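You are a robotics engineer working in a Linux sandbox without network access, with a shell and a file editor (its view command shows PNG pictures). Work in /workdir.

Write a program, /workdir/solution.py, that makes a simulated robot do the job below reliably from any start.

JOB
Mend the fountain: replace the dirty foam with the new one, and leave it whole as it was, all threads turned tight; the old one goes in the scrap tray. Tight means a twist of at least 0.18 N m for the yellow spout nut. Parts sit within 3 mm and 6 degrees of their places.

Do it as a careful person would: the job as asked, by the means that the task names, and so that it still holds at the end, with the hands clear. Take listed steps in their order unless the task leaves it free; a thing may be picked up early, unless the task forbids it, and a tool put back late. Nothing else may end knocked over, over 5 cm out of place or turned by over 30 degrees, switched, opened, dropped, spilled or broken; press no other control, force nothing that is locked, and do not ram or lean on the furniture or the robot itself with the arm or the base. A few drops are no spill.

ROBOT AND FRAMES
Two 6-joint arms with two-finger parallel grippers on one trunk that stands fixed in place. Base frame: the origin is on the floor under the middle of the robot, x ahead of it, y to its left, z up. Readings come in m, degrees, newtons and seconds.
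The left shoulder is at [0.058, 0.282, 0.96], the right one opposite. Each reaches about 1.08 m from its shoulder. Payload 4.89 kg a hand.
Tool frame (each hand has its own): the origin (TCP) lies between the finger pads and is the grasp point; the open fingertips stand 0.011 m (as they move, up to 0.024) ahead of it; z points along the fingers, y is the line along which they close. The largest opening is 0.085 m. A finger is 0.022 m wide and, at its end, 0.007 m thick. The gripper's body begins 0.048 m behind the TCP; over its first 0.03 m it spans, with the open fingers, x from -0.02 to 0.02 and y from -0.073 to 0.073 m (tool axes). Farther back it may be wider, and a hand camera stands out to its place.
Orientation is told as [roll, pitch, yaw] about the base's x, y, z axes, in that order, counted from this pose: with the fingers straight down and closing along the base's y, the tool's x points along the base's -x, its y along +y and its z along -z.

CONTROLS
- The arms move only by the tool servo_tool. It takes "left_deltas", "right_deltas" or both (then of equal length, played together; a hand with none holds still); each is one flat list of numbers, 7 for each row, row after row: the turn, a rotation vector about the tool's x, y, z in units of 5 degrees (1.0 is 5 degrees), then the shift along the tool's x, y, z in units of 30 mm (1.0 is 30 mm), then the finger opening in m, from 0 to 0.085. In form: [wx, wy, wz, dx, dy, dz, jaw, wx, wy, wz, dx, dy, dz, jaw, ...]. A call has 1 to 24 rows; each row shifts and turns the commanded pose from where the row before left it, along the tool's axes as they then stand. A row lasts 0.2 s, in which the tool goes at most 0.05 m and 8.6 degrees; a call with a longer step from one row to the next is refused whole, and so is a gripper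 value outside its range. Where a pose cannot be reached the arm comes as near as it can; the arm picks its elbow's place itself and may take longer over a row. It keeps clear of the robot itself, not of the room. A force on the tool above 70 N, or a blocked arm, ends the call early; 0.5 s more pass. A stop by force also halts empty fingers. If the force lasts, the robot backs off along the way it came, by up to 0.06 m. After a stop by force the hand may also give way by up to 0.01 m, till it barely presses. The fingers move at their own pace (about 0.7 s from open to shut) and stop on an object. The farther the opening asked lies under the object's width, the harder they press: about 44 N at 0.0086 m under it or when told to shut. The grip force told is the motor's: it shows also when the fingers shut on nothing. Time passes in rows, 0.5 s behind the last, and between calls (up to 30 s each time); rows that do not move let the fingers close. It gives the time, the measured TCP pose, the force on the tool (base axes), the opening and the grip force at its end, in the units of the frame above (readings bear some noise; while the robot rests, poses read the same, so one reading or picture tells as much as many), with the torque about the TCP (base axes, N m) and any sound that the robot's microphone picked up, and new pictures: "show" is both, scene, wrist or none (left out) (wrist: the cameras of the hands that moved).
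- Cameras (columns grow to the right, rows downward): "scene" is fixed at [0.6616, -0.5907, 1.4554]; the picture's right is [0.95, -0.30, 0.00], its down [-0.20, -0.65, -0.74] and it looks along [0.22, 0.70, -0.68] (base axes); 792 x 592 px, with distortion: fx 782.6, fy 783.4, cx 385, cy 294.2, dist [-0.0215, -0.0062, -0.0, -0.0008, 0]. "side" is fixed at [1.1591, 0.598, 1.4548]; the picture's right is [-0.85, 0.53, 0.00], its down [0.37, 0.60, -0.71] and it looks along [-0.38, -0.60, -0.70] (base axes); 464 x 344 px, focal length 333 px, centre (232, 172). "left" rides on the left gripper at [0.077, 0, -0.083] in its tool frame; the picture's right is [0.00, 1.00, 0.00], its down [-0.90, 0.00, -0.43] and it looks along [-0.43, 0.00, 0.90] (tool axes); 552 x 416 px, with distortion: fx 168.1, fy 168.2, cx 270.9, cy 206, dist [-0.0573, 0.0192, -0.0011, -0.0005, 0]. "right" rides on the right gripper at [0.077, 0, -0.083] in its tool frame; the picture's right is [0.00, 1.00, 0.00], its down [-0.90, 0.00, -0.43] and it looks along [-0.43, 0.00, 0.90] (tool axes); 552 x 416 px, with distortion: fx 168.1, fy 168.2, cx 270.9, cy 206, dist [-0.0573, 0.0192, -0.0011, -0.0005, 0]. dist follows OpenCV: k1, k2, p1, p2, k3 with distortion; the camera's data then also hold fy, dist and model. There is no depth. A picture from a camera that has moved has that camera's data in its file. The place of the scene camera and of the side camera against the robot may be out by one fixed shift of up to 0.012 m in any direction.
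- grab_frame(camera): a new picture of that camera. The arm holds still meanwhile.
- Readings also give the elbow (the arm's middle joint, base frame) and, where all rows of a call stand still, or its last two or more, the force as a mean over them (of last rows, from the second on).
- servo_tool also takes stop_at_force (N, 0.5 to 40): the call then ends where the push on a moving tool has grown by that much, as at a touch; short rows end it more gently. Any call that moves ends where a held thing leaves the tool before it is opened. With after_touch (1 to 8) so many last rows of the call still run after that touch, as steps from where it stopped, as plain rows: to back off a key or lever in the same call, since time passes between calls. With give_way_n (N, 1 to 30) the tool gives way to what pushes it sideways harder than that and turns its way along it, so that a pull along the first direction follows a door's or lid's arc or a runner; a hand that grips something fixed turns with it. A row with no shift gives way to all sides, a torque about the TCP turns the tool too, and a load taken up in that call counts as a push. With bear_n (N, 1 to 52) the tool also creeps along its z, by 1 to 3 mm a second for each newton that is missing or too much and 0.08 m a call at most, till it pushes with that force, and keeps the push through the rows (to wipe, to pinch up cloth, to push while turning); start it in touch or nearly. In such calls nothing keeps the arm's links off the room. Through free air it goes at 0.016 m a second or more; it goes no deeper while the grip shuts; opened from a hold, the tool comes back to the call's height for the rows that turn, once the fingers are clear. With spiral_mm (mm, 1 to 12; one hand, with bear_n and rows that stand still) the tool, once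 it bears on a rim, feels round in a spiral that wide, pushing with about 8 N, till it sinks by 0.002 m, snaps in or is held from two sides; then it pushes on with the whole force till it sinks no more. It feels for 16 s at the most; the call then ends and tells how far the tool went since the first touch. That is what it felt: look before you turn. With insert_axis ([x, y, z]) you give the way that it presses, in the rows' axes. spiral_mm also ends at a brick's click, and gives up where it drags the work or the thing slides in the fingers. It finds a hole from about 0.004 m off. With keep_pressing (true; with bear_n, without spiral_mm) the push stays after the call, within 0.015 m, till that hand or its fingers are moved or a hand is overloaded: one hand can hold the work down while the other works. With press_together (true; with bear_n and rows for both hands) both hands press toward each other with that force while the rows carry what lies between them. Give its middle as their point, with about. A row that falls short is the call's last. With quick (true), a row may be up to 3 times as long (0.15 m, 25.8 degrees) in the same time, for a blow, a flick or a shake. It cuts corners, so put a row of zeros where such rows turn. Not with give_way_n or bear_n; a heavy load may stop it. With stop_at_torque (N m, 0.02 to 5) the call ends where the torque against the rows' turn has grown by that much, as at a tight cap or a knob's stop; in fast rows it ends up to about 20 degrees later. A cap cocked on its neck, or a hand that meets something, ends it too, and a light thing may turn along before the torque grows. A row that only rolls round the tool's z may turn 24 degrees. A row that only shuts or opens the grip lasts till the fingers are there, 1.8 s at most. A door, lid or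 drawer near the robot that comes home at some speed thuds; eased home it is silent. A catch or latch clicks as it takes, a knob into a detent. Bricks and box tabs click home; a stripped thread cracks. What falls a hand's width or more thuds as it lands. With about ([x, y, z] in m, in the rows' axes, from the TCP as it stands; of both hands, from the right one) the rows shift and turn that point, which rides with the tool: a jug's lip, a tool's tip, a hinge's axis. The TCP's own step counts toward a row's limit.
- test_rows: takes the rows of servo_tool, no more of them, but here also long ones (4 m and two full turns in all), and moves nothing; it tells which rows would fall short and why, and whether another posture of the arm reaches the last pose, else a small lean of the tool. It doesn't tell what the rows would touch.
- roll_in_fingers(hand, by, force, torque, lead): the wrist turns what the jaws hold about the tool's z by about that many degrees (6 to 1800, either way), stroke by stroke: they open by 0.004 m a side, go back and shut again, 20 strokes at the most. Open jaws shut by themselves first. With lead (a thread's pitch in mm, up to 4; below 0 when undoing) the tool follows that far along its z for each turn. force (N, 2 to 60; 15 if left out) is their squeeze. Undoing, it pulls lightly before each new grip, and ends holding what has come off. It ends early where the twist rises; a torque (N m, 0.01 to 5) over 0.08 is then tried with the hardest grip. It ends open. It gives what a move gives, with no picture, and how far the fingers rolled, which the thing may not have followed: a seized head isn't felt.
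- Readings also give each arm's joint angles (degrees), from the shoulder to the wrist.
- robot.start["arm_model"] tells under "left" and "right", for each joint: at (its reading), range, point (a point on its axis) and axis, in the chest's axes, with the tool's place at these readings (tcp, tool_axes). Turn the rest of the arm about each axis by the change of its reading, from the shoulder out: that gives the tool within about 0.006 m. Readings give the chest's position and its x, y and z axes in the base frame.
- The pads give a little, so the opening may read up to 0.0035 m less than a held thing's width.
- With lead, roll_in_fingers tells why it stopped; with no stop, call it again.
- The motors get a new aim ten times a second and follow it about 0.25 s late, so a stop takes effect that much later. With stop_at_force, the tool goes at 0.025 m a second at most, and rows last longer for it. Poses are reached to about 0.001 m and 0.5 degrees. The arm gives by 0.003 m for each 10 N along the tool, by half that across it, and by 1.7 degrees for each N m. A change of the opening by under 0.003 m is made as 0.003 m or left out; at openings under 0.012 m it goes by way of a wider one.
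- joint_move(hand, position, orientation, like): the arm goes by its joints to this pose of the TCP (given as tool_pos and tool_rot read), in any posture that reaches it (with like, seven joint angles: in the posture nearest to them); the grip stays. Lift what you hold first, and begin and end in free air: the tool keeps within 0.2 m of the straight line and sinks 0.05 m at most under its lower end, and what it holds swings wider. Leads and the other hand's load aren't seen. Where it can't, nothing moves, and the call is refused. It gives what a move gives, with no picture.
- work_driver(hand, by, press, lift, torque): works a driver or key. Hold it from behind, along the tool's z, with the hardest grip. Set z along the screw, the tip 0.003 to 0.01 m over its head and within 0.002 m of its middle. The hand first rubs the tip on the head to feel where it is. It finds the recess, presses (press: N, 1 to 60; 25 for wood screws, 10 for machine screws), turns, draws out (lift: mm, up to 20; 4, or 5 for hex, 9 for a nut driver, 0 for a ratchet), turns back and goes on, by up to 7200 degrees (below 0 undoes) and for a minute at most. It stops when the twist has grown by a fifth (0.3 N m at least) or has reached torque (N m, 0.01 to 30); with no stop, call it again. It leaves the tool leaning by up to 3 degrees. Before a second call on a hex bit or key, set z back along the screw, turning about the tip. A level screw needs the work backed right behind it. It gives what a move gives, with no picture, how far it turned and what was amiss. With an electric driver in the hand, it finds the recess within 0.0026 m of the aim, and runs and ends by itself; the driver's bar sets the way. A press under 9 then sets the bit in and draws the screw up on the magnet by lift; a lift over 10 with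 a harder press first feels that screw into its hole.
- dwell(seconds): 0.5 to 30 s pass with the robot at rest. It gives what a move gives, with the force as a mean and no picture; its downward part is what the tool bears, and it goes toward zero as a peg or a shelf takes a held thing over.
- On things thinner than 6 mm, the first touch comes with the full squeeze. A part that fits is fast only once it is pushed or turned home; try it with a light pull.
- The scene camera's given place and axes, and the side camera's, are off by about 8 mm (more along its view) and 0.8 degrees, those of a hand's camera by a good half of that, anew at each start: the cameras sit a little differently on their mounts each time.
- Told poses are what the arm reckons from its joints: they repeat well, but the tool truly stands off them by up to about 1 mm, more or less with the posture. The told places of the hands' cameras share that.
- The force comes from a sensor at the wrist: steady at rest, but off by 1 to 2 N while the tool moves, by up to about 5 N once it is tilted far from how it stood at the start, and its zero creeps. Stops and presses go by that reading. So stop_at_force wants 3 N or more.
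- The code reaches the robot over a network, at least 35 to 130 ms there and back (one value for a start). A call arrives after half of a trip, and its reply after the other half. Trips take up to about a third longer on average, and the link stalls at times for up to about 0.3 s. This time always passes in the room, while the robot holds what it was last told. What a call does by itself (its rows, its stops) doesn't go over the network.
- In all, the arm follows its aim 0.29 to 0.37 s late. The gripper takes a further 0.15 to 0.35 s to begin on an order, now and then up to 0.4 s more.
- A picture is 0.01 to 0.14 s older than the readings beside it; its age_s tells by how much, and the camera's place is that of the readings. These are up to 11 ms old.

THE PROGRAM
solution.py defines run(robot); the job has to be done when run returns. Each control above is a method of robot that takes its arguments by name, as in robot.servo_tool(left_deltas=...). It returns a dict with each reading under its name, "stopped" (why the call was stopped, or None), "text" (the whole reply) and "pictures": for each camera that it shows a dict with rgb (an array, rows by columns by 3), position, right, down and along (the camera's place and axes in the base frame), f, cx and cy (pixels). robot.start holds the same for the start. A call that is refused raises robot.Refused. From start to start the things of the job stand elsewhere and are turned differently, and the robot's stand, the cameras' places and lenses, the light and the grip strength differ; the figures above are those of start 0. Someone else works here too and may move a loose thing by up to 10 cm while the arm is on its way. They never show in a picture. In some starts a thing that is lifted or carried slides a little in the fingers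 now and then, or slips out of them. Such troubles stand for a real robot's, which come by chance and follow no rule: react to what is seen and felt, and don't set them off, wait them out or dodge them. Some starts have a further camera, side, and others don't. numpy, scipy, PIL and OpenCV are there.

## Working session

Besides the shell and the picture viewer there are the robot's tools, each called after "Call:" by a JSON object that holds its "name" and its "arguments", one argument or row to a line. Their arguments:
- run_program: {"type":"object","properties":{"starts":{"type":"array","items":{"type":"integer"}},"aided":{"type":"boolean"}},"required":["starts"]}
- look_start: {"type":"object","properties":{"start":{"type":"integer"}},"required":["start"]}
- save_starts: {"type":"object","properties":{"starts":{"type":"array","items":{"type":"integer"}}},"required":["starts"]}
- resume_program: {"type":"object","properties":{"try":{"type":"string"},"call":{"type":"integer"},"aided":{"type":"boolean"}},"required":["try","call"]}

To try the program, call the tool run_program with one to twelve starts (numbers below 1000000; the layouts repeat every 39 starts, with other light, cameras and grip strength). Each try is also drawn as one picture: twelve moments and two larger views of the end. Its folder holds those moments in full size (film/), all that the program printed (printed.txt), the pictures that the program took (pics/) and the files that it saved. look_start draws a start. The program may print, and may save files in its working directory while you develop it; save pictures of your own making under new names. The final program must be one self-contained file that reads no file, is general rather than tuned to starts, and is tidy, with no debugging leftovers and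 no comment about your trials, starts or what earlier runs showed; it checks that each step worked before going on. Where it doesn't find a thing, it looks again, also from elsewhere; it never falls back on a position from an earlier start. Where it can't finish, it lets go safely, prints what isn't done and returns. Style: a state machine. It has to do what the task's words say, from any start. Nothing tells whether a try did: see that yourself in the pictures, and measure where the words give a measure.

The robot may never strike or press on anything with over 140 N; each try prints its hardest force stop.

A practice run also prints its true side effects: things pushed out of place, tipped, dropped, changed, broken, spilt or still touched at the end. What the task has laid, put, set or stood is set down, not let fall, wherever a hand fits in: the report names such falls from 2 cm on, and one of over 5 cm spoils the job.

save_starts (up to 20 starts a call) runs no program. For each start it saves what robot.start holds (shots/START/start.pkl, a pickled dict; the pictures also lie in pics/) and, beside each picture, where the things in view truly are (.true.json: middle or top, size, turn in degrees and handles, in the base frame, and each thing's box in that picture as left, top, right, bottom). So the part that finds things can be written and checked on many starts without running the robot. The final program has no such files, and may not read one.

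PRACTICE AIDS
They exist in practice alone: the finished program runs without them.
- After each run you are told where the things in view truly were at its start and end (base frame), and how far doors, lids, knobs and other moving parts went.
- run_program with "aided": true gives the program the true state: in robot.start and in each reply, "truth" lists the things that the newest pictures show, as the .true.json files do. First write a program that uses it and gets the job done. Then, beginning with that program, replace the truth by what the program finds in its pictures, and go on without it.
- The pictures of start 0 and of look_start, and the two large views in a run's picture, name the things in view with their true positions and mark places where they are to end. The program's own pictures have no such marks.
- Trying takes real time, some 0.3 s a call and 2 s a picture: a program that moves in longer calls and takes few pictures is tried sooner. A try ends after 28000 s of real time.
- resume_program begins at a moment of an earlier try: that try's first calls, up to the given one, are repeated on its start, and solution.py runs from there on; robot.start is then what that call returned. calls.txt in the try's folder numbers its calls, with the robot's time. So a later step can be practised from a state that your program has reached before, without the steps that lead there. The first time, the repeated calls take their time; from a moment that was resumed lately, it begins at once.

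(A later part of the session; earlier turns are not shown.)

```bash
cd /workdir && sed -n 1,330p dev/p/4_job.py
```

```text
# ---------------------------------------------------------------------- the job

SURVEY_POSTS = [(0.78, 0.2, 1.08), (0.72, 0.36, 1.08), (0.70, 0.14, 1.15), (0.84, 0.3, 1.12)]
MIDDLE = np.array([0.85, 0.1, TABLE])
NUDGES = ([0.001 * heading(a) for a in (0, 120, 240, 60, 180, 300)]
          + [0.002 * heading(a) for a in range(20, 1100, 135)] + [np.zeros(3)])
MAX_SETBACKS = 25


class Job:
    """The state machine, and what it knows of the table."""

    def __init__(self, robot):
        self.robot = robot
        self.arms = [Arm(robot, "left"), Arm(robot, "right")]
        self.main = self.arm = self.arms[0]
        self.far_views = {}
        self.map = None
        self.places = {}            # of the bowl, the tray and the parts that are off the pipe
        self.stack = list(WORN)     # the parts on the pipe, from the bottom up
        self.part = None            # the part being worked on
        self.take_anew = False      # whether the part in hand has to be set down and taken again
        self.scrapped = False
        self.tight = True

    def run(self):
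        state, setbacks = self.survey, 0
        while state:
            try:
                state = state()
            except (Setback, self.robot.Refused) as setback:
                print(f"{state.__name__}: {setback}")
                setbacks += 1
                if state == self.give_up:
                    return
                state = getattr(setback, "then", None) or self.take_stock
                if setbacks >= MAX_SETBACKS:
                    state = self.give_up

    # States

    def survey(self):
        """Find the fountain, the new foam and the tray, from as many posts as it takes."""
        self.far_views = {arm: [] for arm in self.arms}
        for x, y, z in SURVEY_POSTS:
            for arm in self.arms:
                arm.rise()
                arm.point = np.zeros(3)
                arm.move([x, y * arm.sign, z], 0.0, 0.0)
            for arm in self.arms:
                self.far_views[arm].append(arm.look())
            views = sum(self.far_views.values(), [])
            self.places = {thing: locate(views, thing, MIDDLE, 0.5)
                           for thing in (BOWL, NEW_FOAM, TRAY)}
            missing = [thing.name for thing, place in self.places.items() if place is None]
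            if not missing:
                return self.calibrate
        print("Not found:", ", ".join(missing))
        return self.give_up

    def calibrate(self):
        """Look at the fountain from several sides, to learn its axis and the cameras' mounts."""
        top = self.places[BOWL] + 0.18 * UP
        self.main = arm = self.arm = min(self.arms, key=lambda a: a.posture(top, FINGERS_DOWN)[0])
        self.helper.rest()
        arm.point = grasp_point(NUT)
        middle = arm.azimuth(top)
        views = []
        for roll, lean in ((155, LEAN), (MAX_ROLL, 0), (0, 0), (-MAX_ROLL, 0)):
            arm.hover(self.places[BOWL] + 0.16 * UP * (lean > 0), middle + roll * arm.sign, lean)
            views.append(arm.look())
            if len(views) == 1:
                self.find_again(views[0], BOWL)
        place, mount, match = fit_fountain(views, self.places[BOWL], arm.mount, (0.01, 0.01, 0.001))
        if match < 0.6:
            raise Setback("the pictures of the fountain do not agree")
        self.places[BOWL], arm.mount = place, mount
        _, mount, match = fit_fountain(self.far_views[self.helper], place, self.helper.mount, [1e-4] * 3)
        if match > 0.6:
            self.helper.mount = mount
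        for each in self.arms:
            views += self.far_views[each]
        for view in views[:4] + self.far_views[arm]:
            view.set_mount(arm.mount)
        self.map = TableMap(views, self.places)
        return self.decide

    def decide(self):
        """Choose the next part: strip down to the dirty foam, scrap it, build up again."""
        if self.stack != MENDED[:len(self.stack)]:
            self.part = self.stack[-1]
            return self.unscrew if self.part is NUT else self.pick
        if not self.scrapped:
            self.part = OLD_FOAM
            return self.pick
        if self.stack != MENDED:
            self.part = MENDED[len(self.stack)]
            return self.pick
        self.part = NUT
        return self.finish if self.tight else self.screw

    def unscrew(self):
        """Turn the nut, stroke by stroke, until it lifts off."""
        arm = self.use(self.main)
        middle = arm.azimuth(self.places[BOWL])
        self.approach(middle - MAX_ROLL)
        self.tight = False
        for _ in range(16):
            self.close_fingers()
            turned = arm.goal + UP * PITCH * MAX_ROLL / 180
            arm.move(turned, middle + MAX_ROLL, turn=22)
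            before = arm.force[2]
            if arm.feel(turned[2] + 0.004, gently=True) and before - arm.force[2] < 2.5:
                return self.lift
            arm.move(turned)
            self.roll_back(middle - MAX_ROLL)
        raise Setback("the nut does not come off")

    def pick(self):
        """Take the part with the arm that suits it."""
        part = self.part
        if part in self.stack:
            able = [self.main]
        else:
            able = [arm for arm in (self.main, self.helper)
                    if self.best_yaw(arm, self.places[part]) is not None]
        if not able:
            raise Setback(f"no hand can get at the {part.name}")
        if part is OLD_FOAM:
            able.sort(key=lambda arm: self.best_yaw(arm, self.places[TRAY]) is None)
        self.use(able[0])
        self.approach()
        self.close_fingers()
        return self.lift

    def lift(self):
        """Lift the gripped part clear and see how it sits in the fingers."""
        arm, part = self.arm, self.part
        arm.load = part
        if part in self.stack:
            self.stack.remove(part)
            if not arm.move([*arm.goal[:2], CARRY], step=0.005, stop_at_force=12):
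                raise Setback(f"the {part.name} sticks on the pipe")
        arm.rise()
        self.check_hold(arm.look())
        return self.deliver

    def deliver(self):
        """Choose where the part in hand goes."""
        if self.part is OLD_FOAM:
            reached = self.best_yaw(self.arm, self.places[TRAY]) is not None
            return self.scrap if reached and not self.take_anew else self.park
        due = self.scrapped and self.stack + [self.part] == MENDED[:len(self.stack) + 1]
        return self.mount if due and self.arm is self.main and not self.take_anew else self.park

    def park(self):
        """Stand the part on a free spot where the arm that needs it next can take it."""
        arm, part = self.arm, self.part
        if part is OLD_FOAM:
            near = self.places[TRAY]
            taker = min(self.arms, key=lambda a: a.posture(near, FINGERS_DOWN)[0])
        else:
            near = self.places[BOWL] + [-0.05, 0.2 * self.main.sign, 0.0]
            taker = self.main
        spot = self.free_spot(near, (arm, taker))
        self.set_down(spot)
        self.find_again(arm.look(), part)
        return self.decide

    def scrap(self):
        """Stand the dirty foam in the middle of the tray."""
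        arm = self.arm
        yaw = self.best_yaw(arm, self.places[TRAY])
        self.watch(TRAY, yaw, aside=0.11)
        if self.take_anew or self.best_yaw(arm, self.places[TRAY]) is None:
            return self.deliver
        self.set_down(self.places[TRAY] + 0.004 * UP)
        self.check_scrapped(arm.look())
        return self.decide

    def mount(self):
        """Thread the part onto the pipe and lower it to its seat."""
        arm, part = self.arm, self.part
        if part is NUT:
            yaw = arm.azimuth(self.places[BOWL]) + MAX_ROLL
        else:
            yaw = self.fountain_yaw()
        self.watch(BOWL, yaw, aside=0.12 if part is DISH else 0.0)
        if self.take_anew:
            return self.deliver
        seat = self.seat(part) + UP * (THREAD if part is NUT else 0.0)
        arm.hover(seat)
        if not self.thread_on(seat):
            self.take_anew = True
            raise Setback(f"the {part.name} does not go down the pipe")
        self.stack.append(part)
        self.places.pop(part, None)
        if part is NUT:
            return self.screw
        self.let_go()
        self.check_seated(arm.look(), 0.003)
        arm.rise()
        return self.decide

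    def screw(self):
        """Run the nut down its thread, then turn it slowly until it is tight."""
        arm = self.use(self.main)
        middle = arm.azimuth(self.places[BOWL])
        if not arm.load:
            self.approach(middle + MAX_ROLL)
            self.close_fingers()
        arm.load = None
        floor = self.seat(NUT)[2]
        slack = twist = peak = tightened = 0.0
        seated = False
        arm.move([*arm.goal[:2], max(arm.goal[2] - 0.001, floor)])
        for _ in range(50):
            yaw, left = arm.yaw, arm.yaw - (middle - MAX_ROLL)
            if left < 2:
                self.roll_back(middle + MAX_ROLL)
                slack = arm.twist
                self.close_fingers()
            elif seated:
                arm.move(yaw=yaw - min(left, 24), turn=1.5, stop_at_torque=max(TIGHT - twist, 0.12))
            else:
                by = min(left, MAX_ROLL)
                lower = [*arm.goal[:2], max(arm.goal[2] - PITCH * by / 360, floor)]
                arm.move(lower, yaw - by, turn=9, stop_at_torque=0.13)
            twist = slack - arm.twist
            if twist > 0.15 and seated:
                tightened += yaw - arm.yaw
            seated = abs(twist) > 0.08 or (seated and left < 2)
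            peak = max(peak, twist)
            if peak > TIGHT or tightened > 50:
                break
        self.let_go()
        place, match = measure(arm.look(), NUT, self.seat(NUT), (1e-4, 1e-4, 0.01))
        arm.rise()
        if peak < 0.8 * TIGHT or match < 0.5 or place[2] > floor + 0.002:
            raise Setback("the nut has not run home", then=self.unscrew)
        self.tight = True
        return self.decide

    def finish(self):
        self.arm.rest()
        print("The fountain is whole and tight, and the dirty foam is in the tray.")

    def take_stock(self):
        """After a setback: get the hand clear, and find out where the part is."""
        arm = self.arm
        if self.map is None:
            return self.survey
        if arm.holds(arm.load):
            arm.rise()
            try:
                self.check_hold(arm.look())
            except Setback:
                self.take_anew = True
            return self.deliver
        self.let_go()
        arm.rise()
        return self.search

    def search(self):
        """Look for the part on the pipe and on the table, from one post after another."""
        part = self.part
        if part in self.stack:
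            self.stack.remove(part)
        last = self.arm.place
        posts = [(self.arm, last), (self.main, self.places[BOWL])]
        posts += [(arm, np.array([x, y * arm.sign, z - 0.08]))
                  for x, y, z in SURVEY_POSTS for arm in (self.main, self.helper)]
        for arm, post in posts:
            self.use(arm).jaw = 0.085
            arm.hover(post)
            view = arm.look()
            for thing in (BOWL, TRAY):
                place = locate([view], thing, self.places[thing], 0.15)
                if place is not None and gap(place, self.places[thing]) > 0.01:
                    self.places[thing] = place
            if locate([view], part, self.seat(part), 0.005) is not None:
                self.stack.append(part)
                return self.decide
            place = locate([view], part, MIDDLE, 0.5)
            if place is not None:
                self.places[part] = place
                self.scrapped |= part is OLD_FOAM and gap(place, self.places[TRAY]) < 0.035
                return self.decide
        print(f"search: the {part.name} is nowhere to be seen")
        return self.give_up

    def give_up(self):
        """Say what is left undone, put down what is held and draw back."""
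        undone = [f"the {part.name} is not in place" for part in MENDED if part not in self.stack]
        undone += ["the dirty foam is not in the tray"] * (not self.scrapped)
        undone += ["the spout nut is not tight"] * (not self.tight)
        print("Not done:", "; ".join(undone))
        if self.arm.holds(self.arm.load):
            self.take_anew = True
            self.set_down(self.free_spot(self.arm.place, [self.arm]))
        self.let_go()
        self.arm.rest()

    # Steps that the states share

    @property
    def helper(self):
        return self.arms[self.arms[0] is self.main]

    def use(self, arm):
        if arm is not self.arm:
            self.arm.rest()
            self.arm = arm
        return arm

    def seat(self, part):
        return self.places[BOWL] + UP * part.seat

    def find_again(self, view, thing):
        """Update a thing's place from a picture; returns how far that has changed."""
        before = self.places[thing]
        place = locate([view], thing, before, 0.13)
        if place is None:
            raise Setback(f"the {thing.name} is not where it was")
        self.places[thing] = place
        return gap(place, before)

    def watch(self, thing, yaw, aside=0.0):
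        """Hover at a thing, `aside` short of it, until a picture shows it where it is thought."""
        arm = self.arm
```

```bash
cd /workdir && sed -n '331,$p' dev/p/4_job.py; cat dev/debug.py; cat dev/exp2.py
```

```text
        for _ in range(4):
            arm.hover(self.places[thing] + aside * heading(yaw), yaw, self.part.lean)
            view = arm.look()
            if arm.load:
                view = view.without(self.check_hold(view))
            if self.find_again(view, thing) < 0.012:
                return view
        raise Setback(f"the {thing.name} does not stay in place")

    def approach(self, yaw=None):
        """Bring the open fingers round the part."""
        arm, part = self.arm, self.part
        arm.rise()
        arm.point = grasp_point(part)
        arm.jaw = part.width + 0.022
        self.take_anew = False
        if part in self.stack:
            view = self.watch(BOWL, self.fountain_yaw() if yaw is None else yaw)
            place = self.seat(part)
            seen = locate([view], part, place, 0.005)
            if seen is None:
                raise Setback(f"the {part.name} is not on the pipe")
            if part is NUT and not self.tight:
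                place = measure(view, NUT, place, (1e-4, 1e-4, 0.01))[0]
            arm.hover(place)
        else:
            before = self.places[part]
            self.watch(part, self.best_yaw(arm, before))
            if gap(before, self.places[part]) > 0.02:
                raise Setback(f"the {part.name} has been moved")
            arm.move(self.places[part] + 0.045 * UP)
            if self.find_again(arm.look(), part) > 0.008:
                raise Setback(f"the {part.name} has been moved")
            place = self.places[part]
            arm.go(place + 0.04 * UP)
        if not arm.feel(place[2]):
            raise Setback(f"something is in the way to the {part.name}")

    def close_fingers(self):
        arm, part = self.arm, self.part
        if part.soft:
            free_force = arm.force
            # Squeezed any narrower, the foam's bore would clamp the pipe.
            for opening in (0.0375, 0.0385, 0.0395):
                arm.grip(part.width + 0.002)
                arm.grip(opening)
                if arm.width > 0.0365:
                    break
            arm.ease(free_force)
        else:
            arm.grip(part.width - 0.009)
        if not arm.holds(part) or arm.width > part.width + 0.004:
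            raise Setback(f"the fingers have missed the {part.name}")

    def let_go(self):
        arm = self.arm
        arm.load = None
        if self.part:
            arm.grip(max(arm.jaw, self.part.width + (0.012 if self.part.soft else 0.016)))

    def roll_back(self, yaw):
        """Let go of the nut and roll the open hand round its axis for the next stroke."""
        arm = self.arm
        axis = arm.goal
        self.let_go()
        arm.point = np.array([0.0, 0.0, arm.point[2]])
        if gap(arm.goal, axis) > 1e-6:
            arm.move(axis)
        arm.move(yaw=yaw, turn=23)

    def check_hold(self, view):
        """Measure where the part sits in the fingers; returns points that cover it."""
        arm, part = self.arm, self.part
        points = outline(part)
        if part.soft:
            across = arm.rot[:, 1]
            points -= np.outer(points @ across, across) * (1 - arm.width / part.width)
        place, match = measure(view, part, arm.place, (0.01, 0.01, 0.01), points)
        if match < 0.5:
            raise Setback(f"the {part.name} is not in the fingers as it was")
        if abs(place[2] - arm.place[2]) < 0.0035:
            place, _ = measure(view, part, [*place[:2], arm.place[2]], points=points)
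        arm.point = arm.rot.T @ (place - arm.pos)
        self.take_anew |= np.linalg.norm(arm.point - grasp_point(part)) > 0.005
        return place + points

    def set_down(self, spot):
        """Lower the part until it stands on the spot, let go and rise."""
        arm, part = self.arm, self.part
        arm.hover(spot, self.best_yaw(arm, spot))
        if not self.take_anew:
            self.check_hold(arm.look())
        arm.move(spot + UP * (0.07 if self.take_anew else 0.04))
        if arm.feel(spot[2] + 0.006):
            arm.feel(spot[2] - (0.001 if part.soft else 0.004), gently=True)
        self.let_go()
        self.places[part] = np.array([*spot[:2], self.places[BOWL][2]])
        arm.rise()

    def thread_on(self, seat):
        """Lower the part along the pipe, feeling round where it catches; True once it is down."""
        arm, part = self.arm, self.part
        table = self.places[BOWL][2]
        bore = part.height - 0.003 if part is CAGE else 0.0
        shoulder = table + SHOULDER - 0.005 - bore
        end = seat[2] - (0.001 if part.soft else 0.003)
        stages = [(table + PIPE_TOP + 0.004 - bore, False), (shoulder, True),
                  (seat[2] + 0.006, False), (end, True)]
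        free_force = arm.force
        for nudge in NUDGES:
            for height, gently in stages:
                height = max(height, end)
                if height < arm.goal[2] - 1e-4 and not arm.feel(height, gently):
                    break
                if height == shoulder:
                    arm.ease(free_force)
            if arm.place[2] < seat[2] + 0.004:
                return True
            if arm.place[2] < shoulder + 0.001:
                arm.ease(free_force)
            else:
                arm.move(arm.goal + 0.0025 * UP)
                arm.move([*(seat + nudge)[:2], arm.goal[2]])
        return False

    def check_seated(self, view, tolerance):
        seat = self.seat(self.part)
        place, match = measure(view, self.part, seat, (0.01, 0.01, 0.01))
        if match < 0.35 or np.linalg.norm(place - seat) > tolerance + 0.002:
            raise Setback(f"the {self.part.name} is not on its seat")

    def check_scrapped(self, view):
        self.scrapped = locate([view], OLD_FOAM, self.places[TRAY] + 0.004 * UP, 0.035) is not None
        if not self.scrapped:
            raise Setback("the dirty foam is not in the tray")

    # Planning

    def fountain_yaw(self):
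        return self.main.azimuth(self.places[BOWL]) + 155 * self.main.sign

    def obstacles(self, place):
        """Upright cylinders (x, y, radius, top) that the hand has to keep off at a place."""
        cylinders = [(*at[:2], thing.radius * (1.35 if thing is TRAY else 1), TABLE + thing.height)
                     for thing, at in self.places.items()
                     if thing is not self.part and not (thing is TRAY and gap(at, place) < 0.04)]
        axis = self.places[BOWL][:2]
        cylinders.append((*axis, 0.006, TABLE + PIPE_TOP))
        cylinders += [(*axis, part.radius, TABLE + part.seat + part.height) for part in self.stack]
        return np.array(cylinders)

    def best_yaw(self, arm, place, margin=0.0):
        """The yaw in which the arm best gets at the part at a place; None if there is none."""
        part = self.part
        cylinders = self.obstacles(place)
        walls = self.map.walls
        best, best_room = None, -1.0
        for roll in (155, 140, 125, 110, 95, 80, -155, -140, -125, -110, -95, -80):
            yaw = arm.azimuth(place) + roll * arm.sign
            axes = tool_axes(yaw, part.lean)
            low = place - axes @ grasp_point(part)
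            high = low + UP * (CARRY - place[2])
            stretch, azimuth, _ = max((arm.posture(pos, axes) for pos in (low, high)),
                                      key=lambda posture: posture[0])
            if stretch > MAX_STRETCH - margin or abs(yaw - azimuth) > MAX_ROLL + 5:
                continue
            x, y, z, radius = arm.body(low, axes, part.width + 0.022).T[:, :, None]
            beside = np.hypot(x - cylinders[:, 0], y - cylinders[:, 1]) - cylinders[:, 2]
            room = (np.hypot(np.maximum(beside, 0), np.maximum(z - cylinders[:, 3], 0)) - radius).min()
            if room < margin:
                continue
            room = min(room, (np.hypot(x - walls[:, 0], y - walls[:, 1]) - radius).min(initial=0.012))
            if room > best_room + 0.002:
                best, best_room = yaw, room
        return best

    def free_spot(self, near, arms):
        """The bare spot nearest to `near` at which all these arms can handle the part."""
        part = self.part
        for elbow_room in (0.04, 0.02, 0.005):
            own = max(part.radius, 0.045) + elbow_room
            spots = self.map.spots(own)
            for x, y, radius, _ in self.obstacles(np.zeros(3)):
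                spots = spots[np.hypot(spots[:, 0] - x, spots[:, 1] - y) > radius + own]
            for spot in sorted(spots, key=lambda spot: gap(spot, near))[:600]:
                if all(self.best_yaw(arm, spot, margin=elbow_room / 4) is not None for arm in arms):
                    return np.array([*spot[:2], self.places[BOWL][2]])
        raise Setback(f"there is no room for the {part.name}")


def run(robot):
    Job(robot).run()


# ---- DEBUG
import pickle, traceback
LOG = []
MAX_SETBACKS = 8
DBG = dict(t=0.0, state='', job=None, truth=None, err=[])
NAMES = {'new': NEW_FOAM, 'dirty': OLD_FOAM, 'cage': CAGE, 'cartridge': CARTRIDGE, 'dish': DISH, 'nut': NUT, 'bowl': BOWL, 'tray': TRAY}
TRACE = []
def note(*a): TRACE.append('%6.1f #%d ' % (DBG['t'], DBG.get('n', 0)) + ' '.join(str(x) for x in a))
_print = print
def print(*a): note('PRINT', *a); _print('%.0f' % DBG['t'], *a)
def mm(v): return (np.array(v) * 1000).round(1).tolist()
def true_of(thing):
    for t in DBG['truth'] or []:
        if any(k in t['name'] and th is thing for k, th in NAMES.items()):
            c = t.get('centre', t.get('top')); return np.array([c[0], c[1], t['foot_top_z'][0] if 'foot_top_z' in t else .74]), t.get('tilt')
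    return None, None
_read = Arm.read
def read(self, reply):
    _read(self, reply); DBG['t'] = reply['time_s']; DBG['n'] = DBG.get('n', -2) + 1
    snd = [l for l in reply['text'].splitlines() if 'sound' in l.lower() or 'heard' in l.lower()]
    if hasattr(self, 'aim'): note('  .', self.side[0], 'at', mm(self.place), 'yaw %.1f' % self.angles[2], 'F', reply[self.side + '_wrist_force'], 'Tz', self.twist, 'w', self.width, self.squeeze, (self.stopped or '')[:60], *snd)
Arm.read = read
def look(self):
    r = self.robot.grab_frame(camera=self.side); DBG['truth'] = r.get('truth'); job = DBG['job']; DBG['n'] += 1
    pic = dict(r['pictures'][self.side]); rgb = pic.pop('rgb'); pic['png'] = cv2.imencode('.png', rgb)[1]
    LOG.append(dict(tag='%d %s %s' % (len(LOG), DBG['state'], job.part.name.split()[0] if job.part else ''), cam=self.side, pic=pic, p=self.pos, R=self.rot, width=self.width, truth=DBG['truth'], mount=self.mount,
                    load=self.load and self.load.name, place=self.place, t=DBG['t'], places={k.name: v for k, v in job.places.items()}))
    note('  look', len(LOG) - 1)
    return View(r['pictures'][self.side], self.pos, self.rot, self.width, self.mount)
Arm.look = look
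_locate = locate
def locate(views, thing, around, span):
    q = _locate(views, thing, around, span); t, tilt = true_of(thing)
    note('  locate', thing.name, None if q is None else mm(q), '' if q is None or t is None else 'err %s tilt %s' % (mm(q - t), tilt)); return q
_hold = Job.check_hold
def check_hold(self, view):
    t, tilt = true_of(self.part)
    try: return _hold(self, view)
    finally: note('  hold', self.part.name, 'slide', mm(self.arm.point - grasp_point(self.part)), '' if t is None else 'err %s tilt %s' % (mm(self.arm.place - t), tilt))
Job.check_hold = check_hold
_measure = measure
def measure(view, thing, place, spread=(0.01, 0.01, 1e-5), points=None):
    r = _measure(view, thing, place, spread, points)
    if spread[2] == 0.01: note('  measure', thing.name, 'moved', mm(r[0] - place), 'match %.2f' % r[1])
    return r
_ff = fit_fountain
def fit_fountain(*a):
    r = _ff(*a); note('  fountain', mm(r[0]), mm(r[1]), round(r[2], 2)); return r
def wrap(name):
    f = getattr(Job, name)
    def g(self):
        DBG['state'] = name; note('STATE', name, self.part.name if self.part else '', self.arm.side)
        if DBG['t'] > 1150 and name != 'give_up': return self.give_up
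        return f(self)
    g.__name__ = name; setattr(Job, name, g)
for _n in 'survey calibrate unscrew pick lift park scrap mount screw finish take_stock search give_up right_up'.split():
    if hasattr(Job, _n): wrap(_n)
def run(robot):
    try:
        DBG['job'] = job = Job(robot); job.run()
    except Exception:
        _print(traceback.format_exc()[-900:])
    open('trace.txt', 'w').write('\n'.join(TRACE)); pickle.dump(LOG, open('log.pkl', 'wb'))

def park(self):
    arm, part = self.arm, self.part
    if 'rng' not in DBG:
        DBG['rng'] = np.random.default_rng(int(abs(self.robot.start['left_tool_pos'][0] * 1e4 + self.robot.start['right_tool_pos'][1] * 1e5)))
        DBG['last'] = WORN[DBG['rng'].integers(5)]
    rng = DBG['rng']; d = heading(rng.uniform(0, 360))
    if part is DBG['last']:
        spot = self.places[BOWL] + d * rng.uniform(0.004, 0.07)
    else:
        spot = self.free_spot(self.places[BOWL] + [-0.05, 0.2 * self.main.sign, 0.0], [arm])
        arm.hover(spot - 0.05 * d, self.best_yaw(arm, spot))
    arm.hover(spot - 0.05 * d * (part is not DBG['last']))
    arm.load = None; arm.jaw = part.width + 0.02
    if part is DBG['last']: arm.grip(arm.jaw)
    else:
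        try: arm.move(arm.goal + 0.1 * d, step=0.025)
        except Setback: pass
    self.robot.dwell(seconds=2)
    arm.jaw = 0.085; arm.look(); t, tilt = true_of(part)
    _print(part.name, 'bowl' if part is DBG['last'] else 'table', None if t is None else mm(t - (spot if part is not DBG['last'] else self.places[BOWL])), tilt)
    self.places[part] = spot if t is None else t
    if part is not DBG['last'] and tilt is not None and tilt < 5: return self.decide
    c = self.places[part]; arm.point = grasp_point(CAGE)
    for roll, lean in ((155, LEAN), (90, 0), (-90, 0), (0, 0)):
        arm.hover(c, arm.azimuth(c) + roll * arm.sign, lean); arm.look(); LOG[-1]['tag'] = 'drop ' + part.name
    return None if part is DBG['last'] else self.decide
Job.park = park; Job.scrap = park
```

Call:
{"name": "run_program", "arguments": {
  "starts": [1017,1041,1002,1103,1204,1305,1406,1507,1608,1709,1810,1911]
}}

```text
start 1017: the program ran to its end; ended at 482 s after 192 calls; force stops 0; side effects: none; picture: runs/019_start1017/film.png
truly, at the start (base frame, m): dog fountain bowl middle [0.842, -0.029, 0.806], turned -118.0 degrees; new foam middle [0.8, -0.242, 0.754], turned -8.0 degrees; white strainer cage middle [0.842, -0.029, 0.787], turned -118.0 degrees; cream drinking dish middle [0.842, -0.029, 0.842], turned -118.0 degrees; yellow spout nut middle [0.842, -0.029, 0.872], turned -118.0 degrees; dirty foam middle [0.842, -0.029, 0.784], turned -118.0 degrees; scrap tray top [0.915, -0.26, 0.744], turned -90.0 degrees
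truly, at the end (base frame, m): dog fountain bowl middle [0.842, -0.029, 0.806], turned -118.0 degrees; new foam middle [0.8, -0.242, 0.754], turned -8.0 degrees; white strainer cage middle [0.842, -0.029, 0.787], turned -118.0 degrees; cream drinking dish middle [0.842, -0.029, 0.842], turned -118.0 degrees; yellow spout nut middle [0.842, -0.029, 0.872], turned -118.0 degrees; dirty foam middle [0.842, -0.029, 0.784], turned -118.0 degrees; scrap tray top [0.915, -0.26, 0.744], turned -90.0 degrees
calibrate: the bowl is not where it was
calibrate: the bowl is not where it was
calibrate: the bowl is not where it was
calibrate: the bowl is not where it was
calibrate: the bowl is not where it was
calibrate: the bowl is not where it was
calibrate: the bowl is not where it was
calibrate: the bowl is not where it was
calibrate: the bowl is not where it was
calibrate: the bowl is not where it was
calibrate: the bowl is not where it was
calibrate: the bowl is not where it was
calibrate: the bowl is not where it was
calibrate: the bowl is not where it was
calibrate: the bowl is not where it was
calibrate: the bowl is not where it was
calibrate: the bowl is not where it was
calibrate: the bowl is not where it was
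calibrate: the bowl is not where it was
calibrate: the bowl is not where it was
calibrate: the bowl is not where it was
calibrate: the bowl is not where it was
calibrate: the bowl is not where it was
calibrate: the bowl is not where it was
calibrate: the bowl is not where it was
Not done: the new foam is not in place; the dirty foam is not in the tray

start 1041: the program ran to its end; ended at 643 s after 351 calls; force stops 0; side effects: none; picture: runs/019_start1041/film.png
truly, at the start (base frame, m): dog fountain bowl middle [0.79, 0.04, 0.806], turned -127.0 degrees; new foam middle [0.765, -0.218, 0.754], turned -100.0 degrees; white strainer cage middle [0.79, 0.04, 0.787], turned -127.0 degrees; black carbon cartridge middle [0.79, 0.04, 0.816], turned -127.0 degrees; cream drinking dish middle [0.79, 0.04, 0.842], turned -127.0 degrees; yellow spout nut middle [0.79, 0.04, 0.872], turned -127.0 degrees; dirty foam middle [0.79, 0.04, 0.784], turned -127.0 degrees; scrap tray top [0.915, -0.26, 0.744], turned -90.0 degrees
truly, at the end (base frame, m): dog fountain bowl middle [0.79, 0.041, 0.806], turned -127.0 degrees; new foam middle [0.79, 0.04, 0.784], turned -83.0 degrees; white strainer cage middle [0.79, 0.041, 0.787], turned -119.0 degrees; black carbon cartridge middle [0.79, 0.04, 0.816], turned -126.0 degrees; cream drinking dish middle [0.791, 0.041, 0.842], turned -127.0 degrees; yellow spout nut middle [0.79, 0.041, 0.872], turned -45.0 degrees; dirty foam middle [0.916, -0.256, 0.758], turned -142.0 degrees; scrap tray top [0.915, -0.26, 0.744], turned -90.0 degrees
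The fountain is whole and tight, and the dirty foam is in the tray.

start 1002: the program ran to its end; ended at 490 s after 194 calls; force stops 0; side effects: none; picture: runs/019_start1002/film.png
truly, at the start (base frame, m): dog fountain bowl middle [0.79, 0.04, 0.806], turned -127.0 degrees; new foam middle [0.765, -0.218, 0.754], turned -100.0 degrees; white strainer cage middle [0.79, 0.04, 0.787], turned -127.0 degrees; cream drinking dish middle [0.79, 0.04, 0.842], turned -127.0 degrees; yellow spout nut middle [0.79, 0.04, 0.872], turned -127.0 degrees; dirty foam middle [0.79, 0.04, 0.784], turned -127.0 degrees; scrap tray top [0.915, -0.26, 0.744], turned -90.0 degrees
truly, at the end (base frame, m): dog fountain bowl middle [0.79, 0.04, 0.806], turned -127.0 degrees; new foam middle [0.765, -0.218, 0.754], turned -100.0 degrees; white strainer cage middle [0.79, 0.04, 0.787], turned -127.0 degrees; black carbon cartridge middle [0.79, 0.04, 0.816], turned -127.0 degrees; cream drinking dish middle [0.79, 0.04, 0.842], turned -127.0 degrees; yellow spout nut middle [0.79, 0.04, 0.872], turned -127.0 degrees; dirty foam middle [0.79, 0.04, 0.784], turned -127.0 degrees; scrap tray top [0.915, -0.26, 0.744], turned -90.0 degrees
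calibrate: the bowl is not where it was
calibrate: the bowl is not where it was
calibrate: the bowl is not where it was
calibrate: the bowl is not where it was
calibrate: the bowl is not where it was
calibrate: the bowl is not where it was
calibrate: the bowl is not where it was
calibrate: the bowl is not where it was
calibrate: the bowl is not where it was
calibrate: the bowl is not where it was
calibrate: the bowl is not where it was
calibrate: the bowl is not where it was
calibrate: the bowl is not where it was
calibrate: the bowl is not where it was
calibrate: the bowl is not where it was
calibrate: the bowl is not where it was
calibrate: the bowl is not where it was
calibrate: the bowl is not where it was
calibrate: the bowl is not where it was
calibrate: the bowl is not where it was
calibrate: the bowl is not where it was
calibrate: the bowl is not where it was
calibrate: the bowl is not where it was
calibrate: the bowl is not where it was
calibrate: the bowl is not where it was
Not done: the new foam is not in place; the dirty foam is not in the tray

start 1103: the program ran to its end; ended at 566 s after 331 calls; force stops 0; side effects: none; picture: runs/019_start1103/film.png
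truly, at the start (base frame, m): dog fountain bowl middle [0.921, 0.222, 0.806], turned -82.0 degrees; new foam middle [0.78, 0.138, 0.754], turned -6.0 degrees; white strainer cage middle [0.921, 0.222, 0.787], turned -82.0 degrees; black carbon cartridge middle [0.921, 0.222, 0.816], turned -82.0 degrees; cream drinking dish middle [0.921, 0.222, 0.842], turned -82.0 degrees; yellow spout nut middle [0.921, 0.222, 0.872], turned -82.0 degrees; dirty foam middle [0.921, 0.222, 0.784], turned -82.0 degrees; scrap tray top [0.858, 0.028, 0.744], turned -92.0 degrees; scrap tray middle [0.858, 0.028, 0.75], turned -92.0 degrees
truly, at the end (base frame, m): dog fountain bowl middle [0.922, 0.222, 0.806], turned -86.0 degrees; new foam middle [0.922, 0.222, 0.784], turned -1.0 degrees; white strainer cage middle [0.923, 0.223, 0.787], turned -85.0 degrees; black carbon cartridge middle [0.922, 0.222, 0.816], turned -86.0 degrees; cream drinking dish middle [0.922, 0.223, 0.842], turned -85.0 degrees; yellow spout nut middle [0.922, 0.222, 0.872], turned 3.0 degrees; dirty foam middle [0.856, 0.028, 0.758], turned -93.0 degrees; scrap tray top [0.858, 0.028, 0.744], turned -92.0 degrees
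The fountain is whole and tight, and the dirty foam is in the tray.

start 1204: the program ran to its end; ended at 642 s after 361 calls; force stops 0; side effects: none; picture: runs/019_start1204/film.png
truly, at the start (base frame, m): dog fountain bowl middle [0.827, 0.141, 0.806], turned -102.0 degrees; new foam middle [0.807, -0.122, 0.754], turned 3.0 degrees; white strainer cage middle [0.827, 0.141, 0.787], turned -102.0 degrees; cream drinking dish middle [0.827, 0.141, 0.842], turned -102.0 degrees; yellow spout nut middle [0.827, 0.141, 0.872], turned -102.0 degrees; dirty foam middle [0.827, 0.141, 0.784], turned -102.0 degrees; scrap tray top [0.915, -0.26, 0.744], turned -90.0 degrees
truly, at the end (base frame, m): dog fountain bowl middle [0.827, 0.141, 0.806], turned -102.0 degrees; new foam middle [0.827, 0.141, 0.784], turned 24.0 degrees; white strainer cage middle [0.828, 0.141, 0.787], turned -103.0 degrees; black carbon cartridge middle [0.828, 0.141, 0.816], turned -103.0 degrees; cream drinking dish middle [0.828, 0.141, 0.842], turned -101.0 degrees; yellow spout nut middle [0.827, 0.141, 0.872], turned -10.0 degrees; dirty foam middle [0.917, -0.26, 0.758], turned -130.0 degrees; scrap tray top [0.915, -0.26, 0.744], turned -90.0 degrees
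The fountain is whole and tight, and the dirty foam is in the tray.

start 1305: the program ran to its end; ended at 597 s after 347 calls; force stops 0; side effects: none; picture: runs/019_start1305/film.png
truly, at the start (base frame, m): dog fountain bowl middle [0.861, 0.168, 0.806], turned -70.0 degrees; new foam middle [0.662, 0.052, 0.754], turned 11.0 degrees; white strainer cage middle [0.861, 0.168, 0.787], turned -70.0 degrees; cream drinking dish middle [0.861, 0.168, 0.842], turned -70.0 degrees; yellow spout nut middle [0.861, 0.168, 0.872], turned -70.0 degrees; dirty foam middle [0.861, 0.168, 0.784], turned -70.0 degrees; scrap tray top [0.915, -0.06, 0.744], turned -90.0 degrees
truly, at the end (base frame, m): dog fountain bowl middle [0.861, 0.168, 0.806], turned -70.0 degrees; new foam middle [0.861, 0.168, 0.784], turned 24.0 degrees; white strainer cage middle [0.861, 0.168, 0.787], turned -70.0 degrees; black carbon cartridge middle [0.861, 0.168, 0.816], turned -69.0 degrees; cream drinking dish middle [0.861, 0.168, 0.842], turned -70.0 degrees; yellow spout nut middle [0.861, 0.168, 0.872], turned 24.0 degrees; dirty foam middle [0.915, -0.059, 0.758], turned -82.0 degrees; scrap tray top [0.915, -0.06, 0.744], turned -90.0 degrees
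mount: the left arm stopped: stopped in row 2 (left hand): the held thing left the tool; the commanded pose is now the measured one
The fountain is whole and tight, and the dirty foam is in the tray.

start 1406: the program ran to its end; ended at 657 s after 367 calls; force stops 0; side effects: none; picture: runs/019_start1406/film.png
truly, at the start (base frame, m): dog fountain bowl middle [0.853, 0.164, 0.806], turned -89.0 degrees; new foam middle [0.822, -0.038, 0.754], turned 33.0 degrees; white strainer cage middle [0.853, 0.164, 0.787], turned -89.0 degrees; black carbon cartridge middle [0.853, 0.164, 0.816], turned -89.0 degrees; cream drinking dish middle [0.853, 0.164, 0.842], turned -89.0 degrees; yellow spout nut middle [0.853, 0.164, 0.872], turned -89.0 degrees; dirty foam middle [0.853, 0.164, 0.784], turned -89.0 degrees; scrap tray top [0.965, -0.11, 0.744], turned -90.0 degrees
truly, at the end (base frame, m): dog fountain bowl middle [0.854, 0.165, 0.806], turned -89.0 degrees; new foam middle [0.854, 0.165, 0.784], turned 45.0 degrees; white strainer cage middle [0.855, 0.164, 0.787], turned -90.0 degrees; black carbon cartridge middle [0.855, 0.165, 0.816], turned -88.0 degrees; cream drinking dish middle [0.854, 0.165, 0.842], turned -88.0 degrees; yellow spout nut middle [0.854, 0.165, 0.872], turned -4.0 degrees; dirty foam middle [0.965, -0.111, 0.758], turned -108.0 degrees; scrap tray top [0.965, -0.11, 0.744], turned -90.0 degrees
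The fountain is whole and tight, and the dirty foam is in the tray.

start 1507: the program ran to its end; ended at 689 s after 378 calls; force stops 0; side effects: none; picture: runs/019_start1507/film.png
truly, at the start (base frame, m): dog fountain bowl middle [0.909, 0.166, 0.806], turned -139.0 degrees; new foam middle [0.849, -0.076, 0.754], turned -79.0 degrees; white strainer cage middle [0.909, 0.166, 0.787], turned -139.0 degrees; cream drinking dish middle [0.909, 0.166, 0.842], turned -139.0 degrees; yellow spout nut middle [0.909, 0.166, 0.872], turned -139.0 degrees; dirty foam middle [0.909, 0.166, 0.784], turned -139.0 degrees; scrap tray top [0.965, -0.11, 0.744], turned -90.0 degrees
truly, at the end (base frame, m): dog fountain bowl middle [0.91, 0.165, 0.806], turned -139.0 degrees; new foam middle [0.909, 0.166, 0.784], turned -69.0 degrees; white strainer cage middle [0.91, 0.166, 0.787], turned -139.0 degrees; black carbon cartridge middle [0.91, 0.165, 0.816], turned -139.0 degrees; cream drinking dish middle [0.91, 0.166, 0.842], turned -138.0 degrees; yellow spout nut middle [0.91, 0.165, 0.872], turned -40.0 degrees; dirty foam middle [0.966, -0.113, 0.758], turned -159.0 degrees; scrap tray top [0.965, -0.11, 0.744], turned -90.0 degrees
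lift: the left arm stopped: stopped in row 3 (left hand): the held thing left the tool; the commanded pose is now the measured one
The fountain is whole and tight, and the dirty foam is in the tray.

start 1608: the program ran to its end; ended at 601 s after 350 calls; force stops 0; side effects: none; picture: runs/019_start1608/film.png
truly, at the start (base frame, m): dog fountain bowl middle [0.895, 0.11, 0.806], turned -131.0 degrees; new foam middle [0.751, -0.088, 0.754], turned -64.0 degrees; white strainer cage middle [0.895, 0.11, 0.787], turned -131.0 degrees; black carbon cartridge middle [0.895, 0.11, 0.816], turned -131.0 degrees; cream drinking dish middle [0.895, 0.11, 0.842], turned -131.0 degrees; yellow spout nut middle [0.895, 0.11, 0.872], turned -131.0 degrees; dirty foam middle [0.895, 0.11, 0.784], turned -131.0 degrees; scrap tray top [0.965, -0.21, 0.744], turned -90.0 degrees
truly, at the end (base frame, m): dog fountain bowl middle [0.895, 0.11, 0.806], turned -131.0 degrees; new foam middle [0.895, 0.11, 0.784], turned -45.0 degrees; white strainer cage middle [0.895, 0.11, 0.787], turned -132.0 degrees; black carbon cartridge middle [0.895, 0.109, 0.816], turned -131.0 degrees; cream drinking dish middle [0.895, 0.11, 0.842], turned -131.0 degrees; yellow spout nut middle [0.895, 0.11, 0.872], turned -47.0 degrees; dirty foam middle [0.965, -0.208, 0.758], turned -151.0 degrees; scrap tray top [0.965, -0.21, 0.744], turned -90.0 degrees
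The fountain is whole and tight, and the dirty foam is in the tray.

start 1709: the program ran to its end; ended at 634 s after 361 calls; force stops 0; side effects: none; picture: runs/019_start1709/film.png
truly, at the start (base frame, m): dog fountain bowl middle [0.792, 0.166, 0.806], turned -150.0 degrees; new foam middle [0.745, -0.074, 0.754], turned 100.0 degrees; white strainer cage middle [0.792, 0.166, 0.787], turned -150.0 degrees; black carbon cartridge middle [0.792, 0.166, 0.816], turned -150.0 degrees; cream drinking dish middle [0.792, 0.166, 0.842], turned -150.0 degrees; yellow spout nut middle [0.792, 0.166, 0.872], turned -150.0 degrees; dirty foam middle [0.792, 0.166, 0.784], turned -150.0 degrees; scrap tray top [0.915, -0.21, 0.744], turned -90.0 degrees
truly, at the end (base frame, m): dog fountain bowl middle [0.793, 0.166, 0.806], turned -150.0 degrees; new foam middle [0.793, 0.166, 0.784], turned 115.0 degrees; white strainer cage middle [0.793, 0.166, 0.787], turned -149.0 degrees; black carbon cartridge middle [0.793, 0.166, 0.816], turned -144.0 degrees; cream drinking dish middle [0.793, 0.166, 0.842], turned -149.0 degrees; yellow spout nut middle [0.793, 0.166, 0.872], turned -18.0 degrees; dirty foam middle [0.916, -0.211, 0.758], turned -168.0 degrees; scrap tray top [0.915, -0.21, 0.744], turned -90.0 degrees
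lift: the dirty foam sticks on the pipe
The fountain is whole and tight, and the dirty foam is in the tray.

start 1810: the program ran to its end; ended at 647 s after 362 calls; force stops 0; side effects: none; picture: runs/019_start1810/film.png
truly, at the start (base frame, m): dog fountain bowl middle [0.802, 0.289, 0.806], turned -57.0 degrees; new foam middle [0.737, 0.023, 0.754], turned -54.0 degrees; white strainer cage middle [0.802, 0.289, 0.787], turned -57.0 degrees; black carbon cartridge middle [0.802, 0.289, 0.816], turned -57.0 degrees; cream drinking dish middle [0.802, 0.289, 0.842], turned -57.0 degrees; yellow spout nut middle [0.802, 0.289, 0.872], turned -57.0 degrees; dirty foam middle [0.802, 0.289, 0.784], turned -57.0 degrees; scrap tray top [0.915, -0.16, 0.744], turned -90.0 degrees; scrap tray middle [0.915, -0.16, 0.75], turned -90.0 degrees
truly, at the end (base frame, m): dog fountain bowl middle [0.802, 0.289, 0.806], turned -57.0 degrees; new foam middle [0.801, 0.289, 0.784], turned -25.0 degrees; white strainer cage middle [0.802, 0.289, 0.787], turned -58.0 degrees; black carbon cartridge middle [0.802, 0.289, 0.816], turned -60.0 degrees; cream drinking dish middle [0.801, 0.288, 0.842], turned -60.0 degrees; yellow spout nut middle [0.802, 0.289, 0.872], turned 40.0 degrees; dirty foam middle [0.917, -0.163, 0.758], turned -86.0 degrees; scrap tray top [0.915, -0.16, 0.744], turned -90.0 degrees
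park: the left arm stopped: stopped in row 5 (left hand): the held thing left the tool; the commanded pose is now the measured one
The fountain is whole and tight, and the dirty foam is in the tray.

start 1911: the program ran to its end; ended at 646 s after 365 calls; force stops 0; side effects: none; picture: runs/019_start1911/film.png
truly, at the start (base frame, m): dog fountain bowl middle [0.757, 0.059, 0.806], turned -96.0 degrees; new foam middle [0.934, 0.197, 0.754], turned 178.0 degrees; white strainer cage middle [0.757, 0.059, 0.787], turned -96.0 degrees; black carbon cartridge middle [0.757, 0.059, 0.816], turned -96.0 degrees; cream drinking dish middle [0.757, 0.059, 0.842], turned -96.0 degrees; yellow spout nut middle [0.757, 0.059, 0.872], turned -96.0 degrees; dirty foam middle [0.757, 0.059, 0.784], turned -96.0 degrees; scrap tray top [0.915, -0.16, 0.744], turned -90.0 degrees; scrap tray middle [0.915, -0.16, 0.75], turned -90.0 degrees
truly, at the end (base frame, m): dog fountain bowl middle [0.757, 0.059, 0.806], turned -96.0 degrees; new foam middle [0.757, 0.059, 0.784], turned 168.0 degrees; white strainer cage middle [0.758, 0.059, 0.787], turned -95.0 degrees; black carbon cartridge middle [0.757, 0.058, 0.816], turned -96.0 degrees; cream drinking dish middle [0.757, 0.059, 0.842], turned -95.0 degrees; yellow spout nut middle [0.757, 0.059, 0.872], turned -4.0 degrees; dirty foam middle [0.913, -0.158, 0.758], turned -111.0 degrees; scrap tray top [0.915, -0.16, 0.744], turned -90.0 degrees
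pick: the left arm stopped: stopped in row 1 (left hand): the held thing left the tool; the commanded pose is now the measured one
pick: the dirty foam has been moved
The fountain is whole and tight, and the dirty foam is in the tray.
```

```bash
cd /workdir; ls runs/019_start1017 runs/019_start1017/pics | head -40; head -20 runs/019_start1017/calls.txt | cut -c1-200; cat tmp/L.py
```

```text
runs/019_start1017:
calls.txt
film
film.png
pics
printed.txt
solution.py

runs/019_start1017/pics:
000_left.json
000_left.png
000_right.json
000_right.png
000_scene.json
000_scene.png
000_side.json
000_side.png
003_left.json
003_left.png
004_right.json
004_right.png
010_right.json
010_right.png
014_left.json
014_left.png
015_right.json
015_right.png
021_right.json
021_right.png
025_left.json
025_left.png
026_right.json
026_right.png
032_right.json
032_right.png
036_left.json
036_left.png
037_right.json
037_right.png
043_right.json
1 2.5 s servo_tool
2 4.8 s servo_tool
3 4.9 s grab_frame
4 5.0 s grab_frame
5 10.7 s servo_tool
6 15.2 s servo_tool
7 16.5 s servo_tool
8 16.6 s grab_frame
9 20.1 s servo_tool
10 24.6 s servo_tool
11 24.6 s grab_frame
12 24.7 s grab_frame
13 30.3 s servo_tool
14 34.8 s servo_tool
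15 36.0 s servo_tool
16 36.1 s grab_frame
17 40.5 s servo_tool
18 45.0 s servo_tool
19 45.1 s grab_frame
20 45.1 s grab_frame
import sys,pickle,time,glob
exec(''.join(open(f).read() for f in sorted(glob.glob('/workdir/dev/p/[1-9]_*.py'))))
np.set_printoptions(precision=2,suppress=True,linewidth=200)
NAMES={'new':NEW_FOAM,'dirty':OLD_FOAM,'cage':CAGE,'cartridge':CARTRIDGE,'dish':DISH,'nut':NUT,'bowl':BOWL,'tray':TRAY}
def true_places(e):
    out={}
    for t in e['truth'] or []:
        for k,th in NAMES.items():
            if k in t['name']:
                c=t.get('centre',t.get('top')); out[th]=np.array([c[0],c[1],t['foot_top_z'][0] if 'foot_top_z' in t else .74])
    return out
def log(run): return pickle.load(open(f'/workdir/runs/{run}/log.pkl','rb'))
def rgb(e): return cv2.imdecode(e['pic']['png'],1)
def view(e,mount=None): return View(dict(e['pic'],rgb=rgb(e)),e['p'],e['R'],e['width'],e['mount'] if mount is None else mount)
def sheet(items,out='/workdir/tmp/a.png',crop=(90,380,130,420),s=1,n=6):
    o=[]
    for e in items:
        im=rgb(e)[:,:,::-1]
        if crop: im=im[crop[0]:crop[1],crop[2]:crop[3]]
        im=cv2.resize(im,None,fx=s,fy=s,interpolation=cv2.INTER_CUBIC); cv2.putText(im,e['tag'],(4,16),0,0.55,(0,0,255),2); o.append(im)
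    while len(o)%n: o.append(o[0]*0)
    cv2.imwrite(out,np.vstack([np.hstack(o[i:i+n]) for i in range(0,len(o),n)]))
```

View /workdir/runs/019_start1017/film.png

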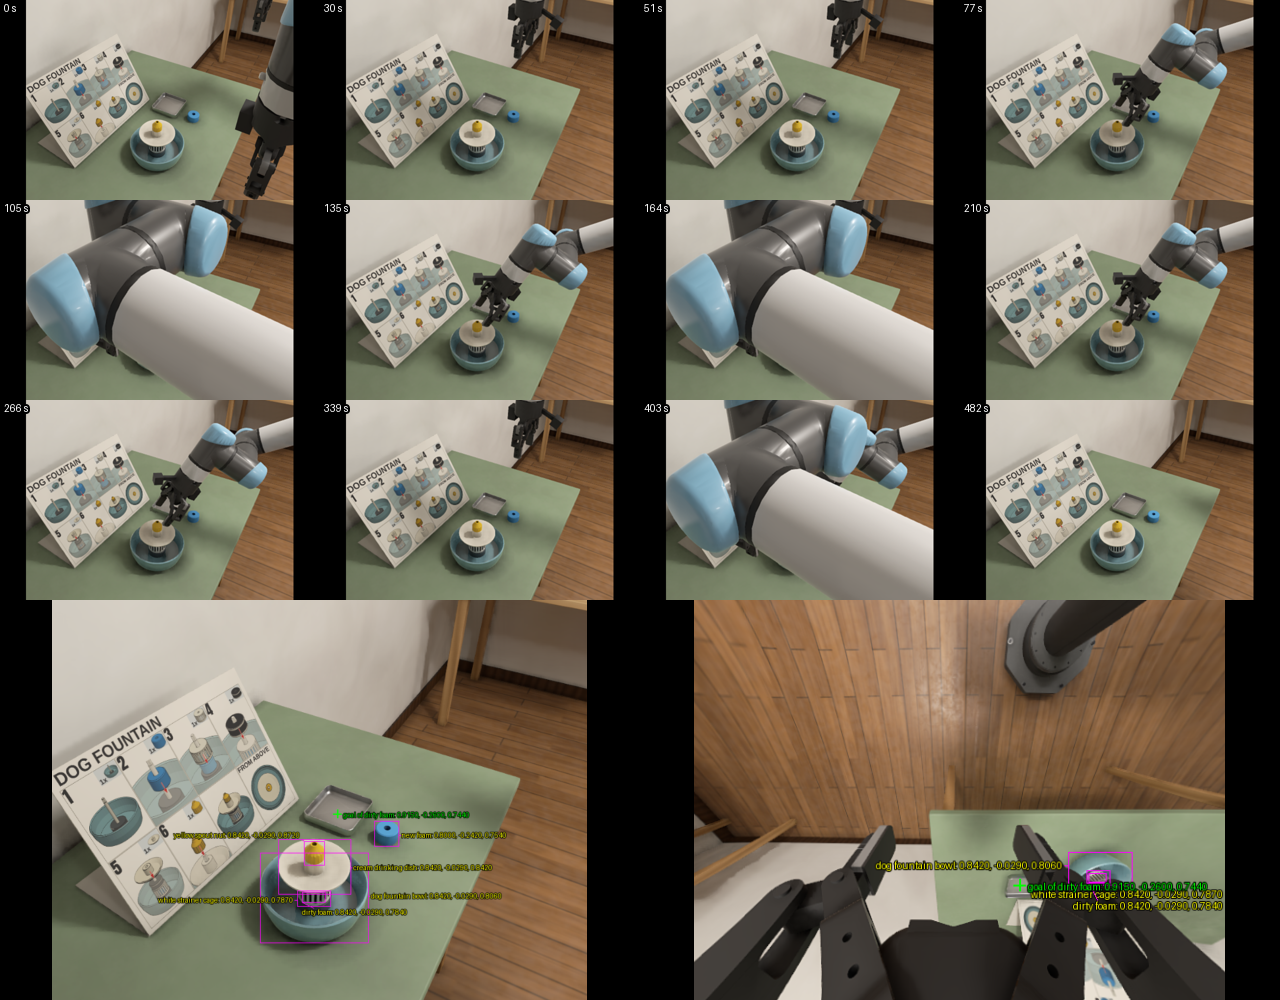

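```bash
cd /workdir && cat runs/019_start1017/pics/010_right.json; ls runs/019_start1002/pics | head -20; python -c "
import cv2,numpy as np,glob
a=[cv2.imread(f) for f in ['runs/019_start1017/pics/003_left.png','runs/019_start1017/pics/004_right.png','runs/019_start1017/pics/010_right.png']]
b=[cv2.imread(f) for f in [f for f in sorted(glob.glob('runs/019_start1002/pics/*.png')) if '000_' not in f][:3]]
cv2.imwrite('tmp/a.png',np.vstack([np.hstack(a),np.hstack(b)]))"
```

```text
{"position": [0.8467, -0.0282, 1.0337], "right": [0.6772, -0.7358, -0.0012], "down": [-0.7314, -0.6727, -0.1124], "along": [0.0819, 0.077, -0.9937], "f": 168.1, "cx": 270.9, "cy": 206.0, "fy": 168.2, "dist": [-0.0573, 0.0192, -0.0011, -0.0005, 0], "model": "radial", "age_s": 0.076}000_left.json
000_left.png
000_right.json
000_right.png
000_scene.json
000_scene.png
000_side.json
000_side.png
003_left.json
003_left.png
004_right.json
004_right.png
010_left.json
010_left.png
014_left.json
014_left.png
015_right.json
015_right.png
021_left.json
021_left.png
```

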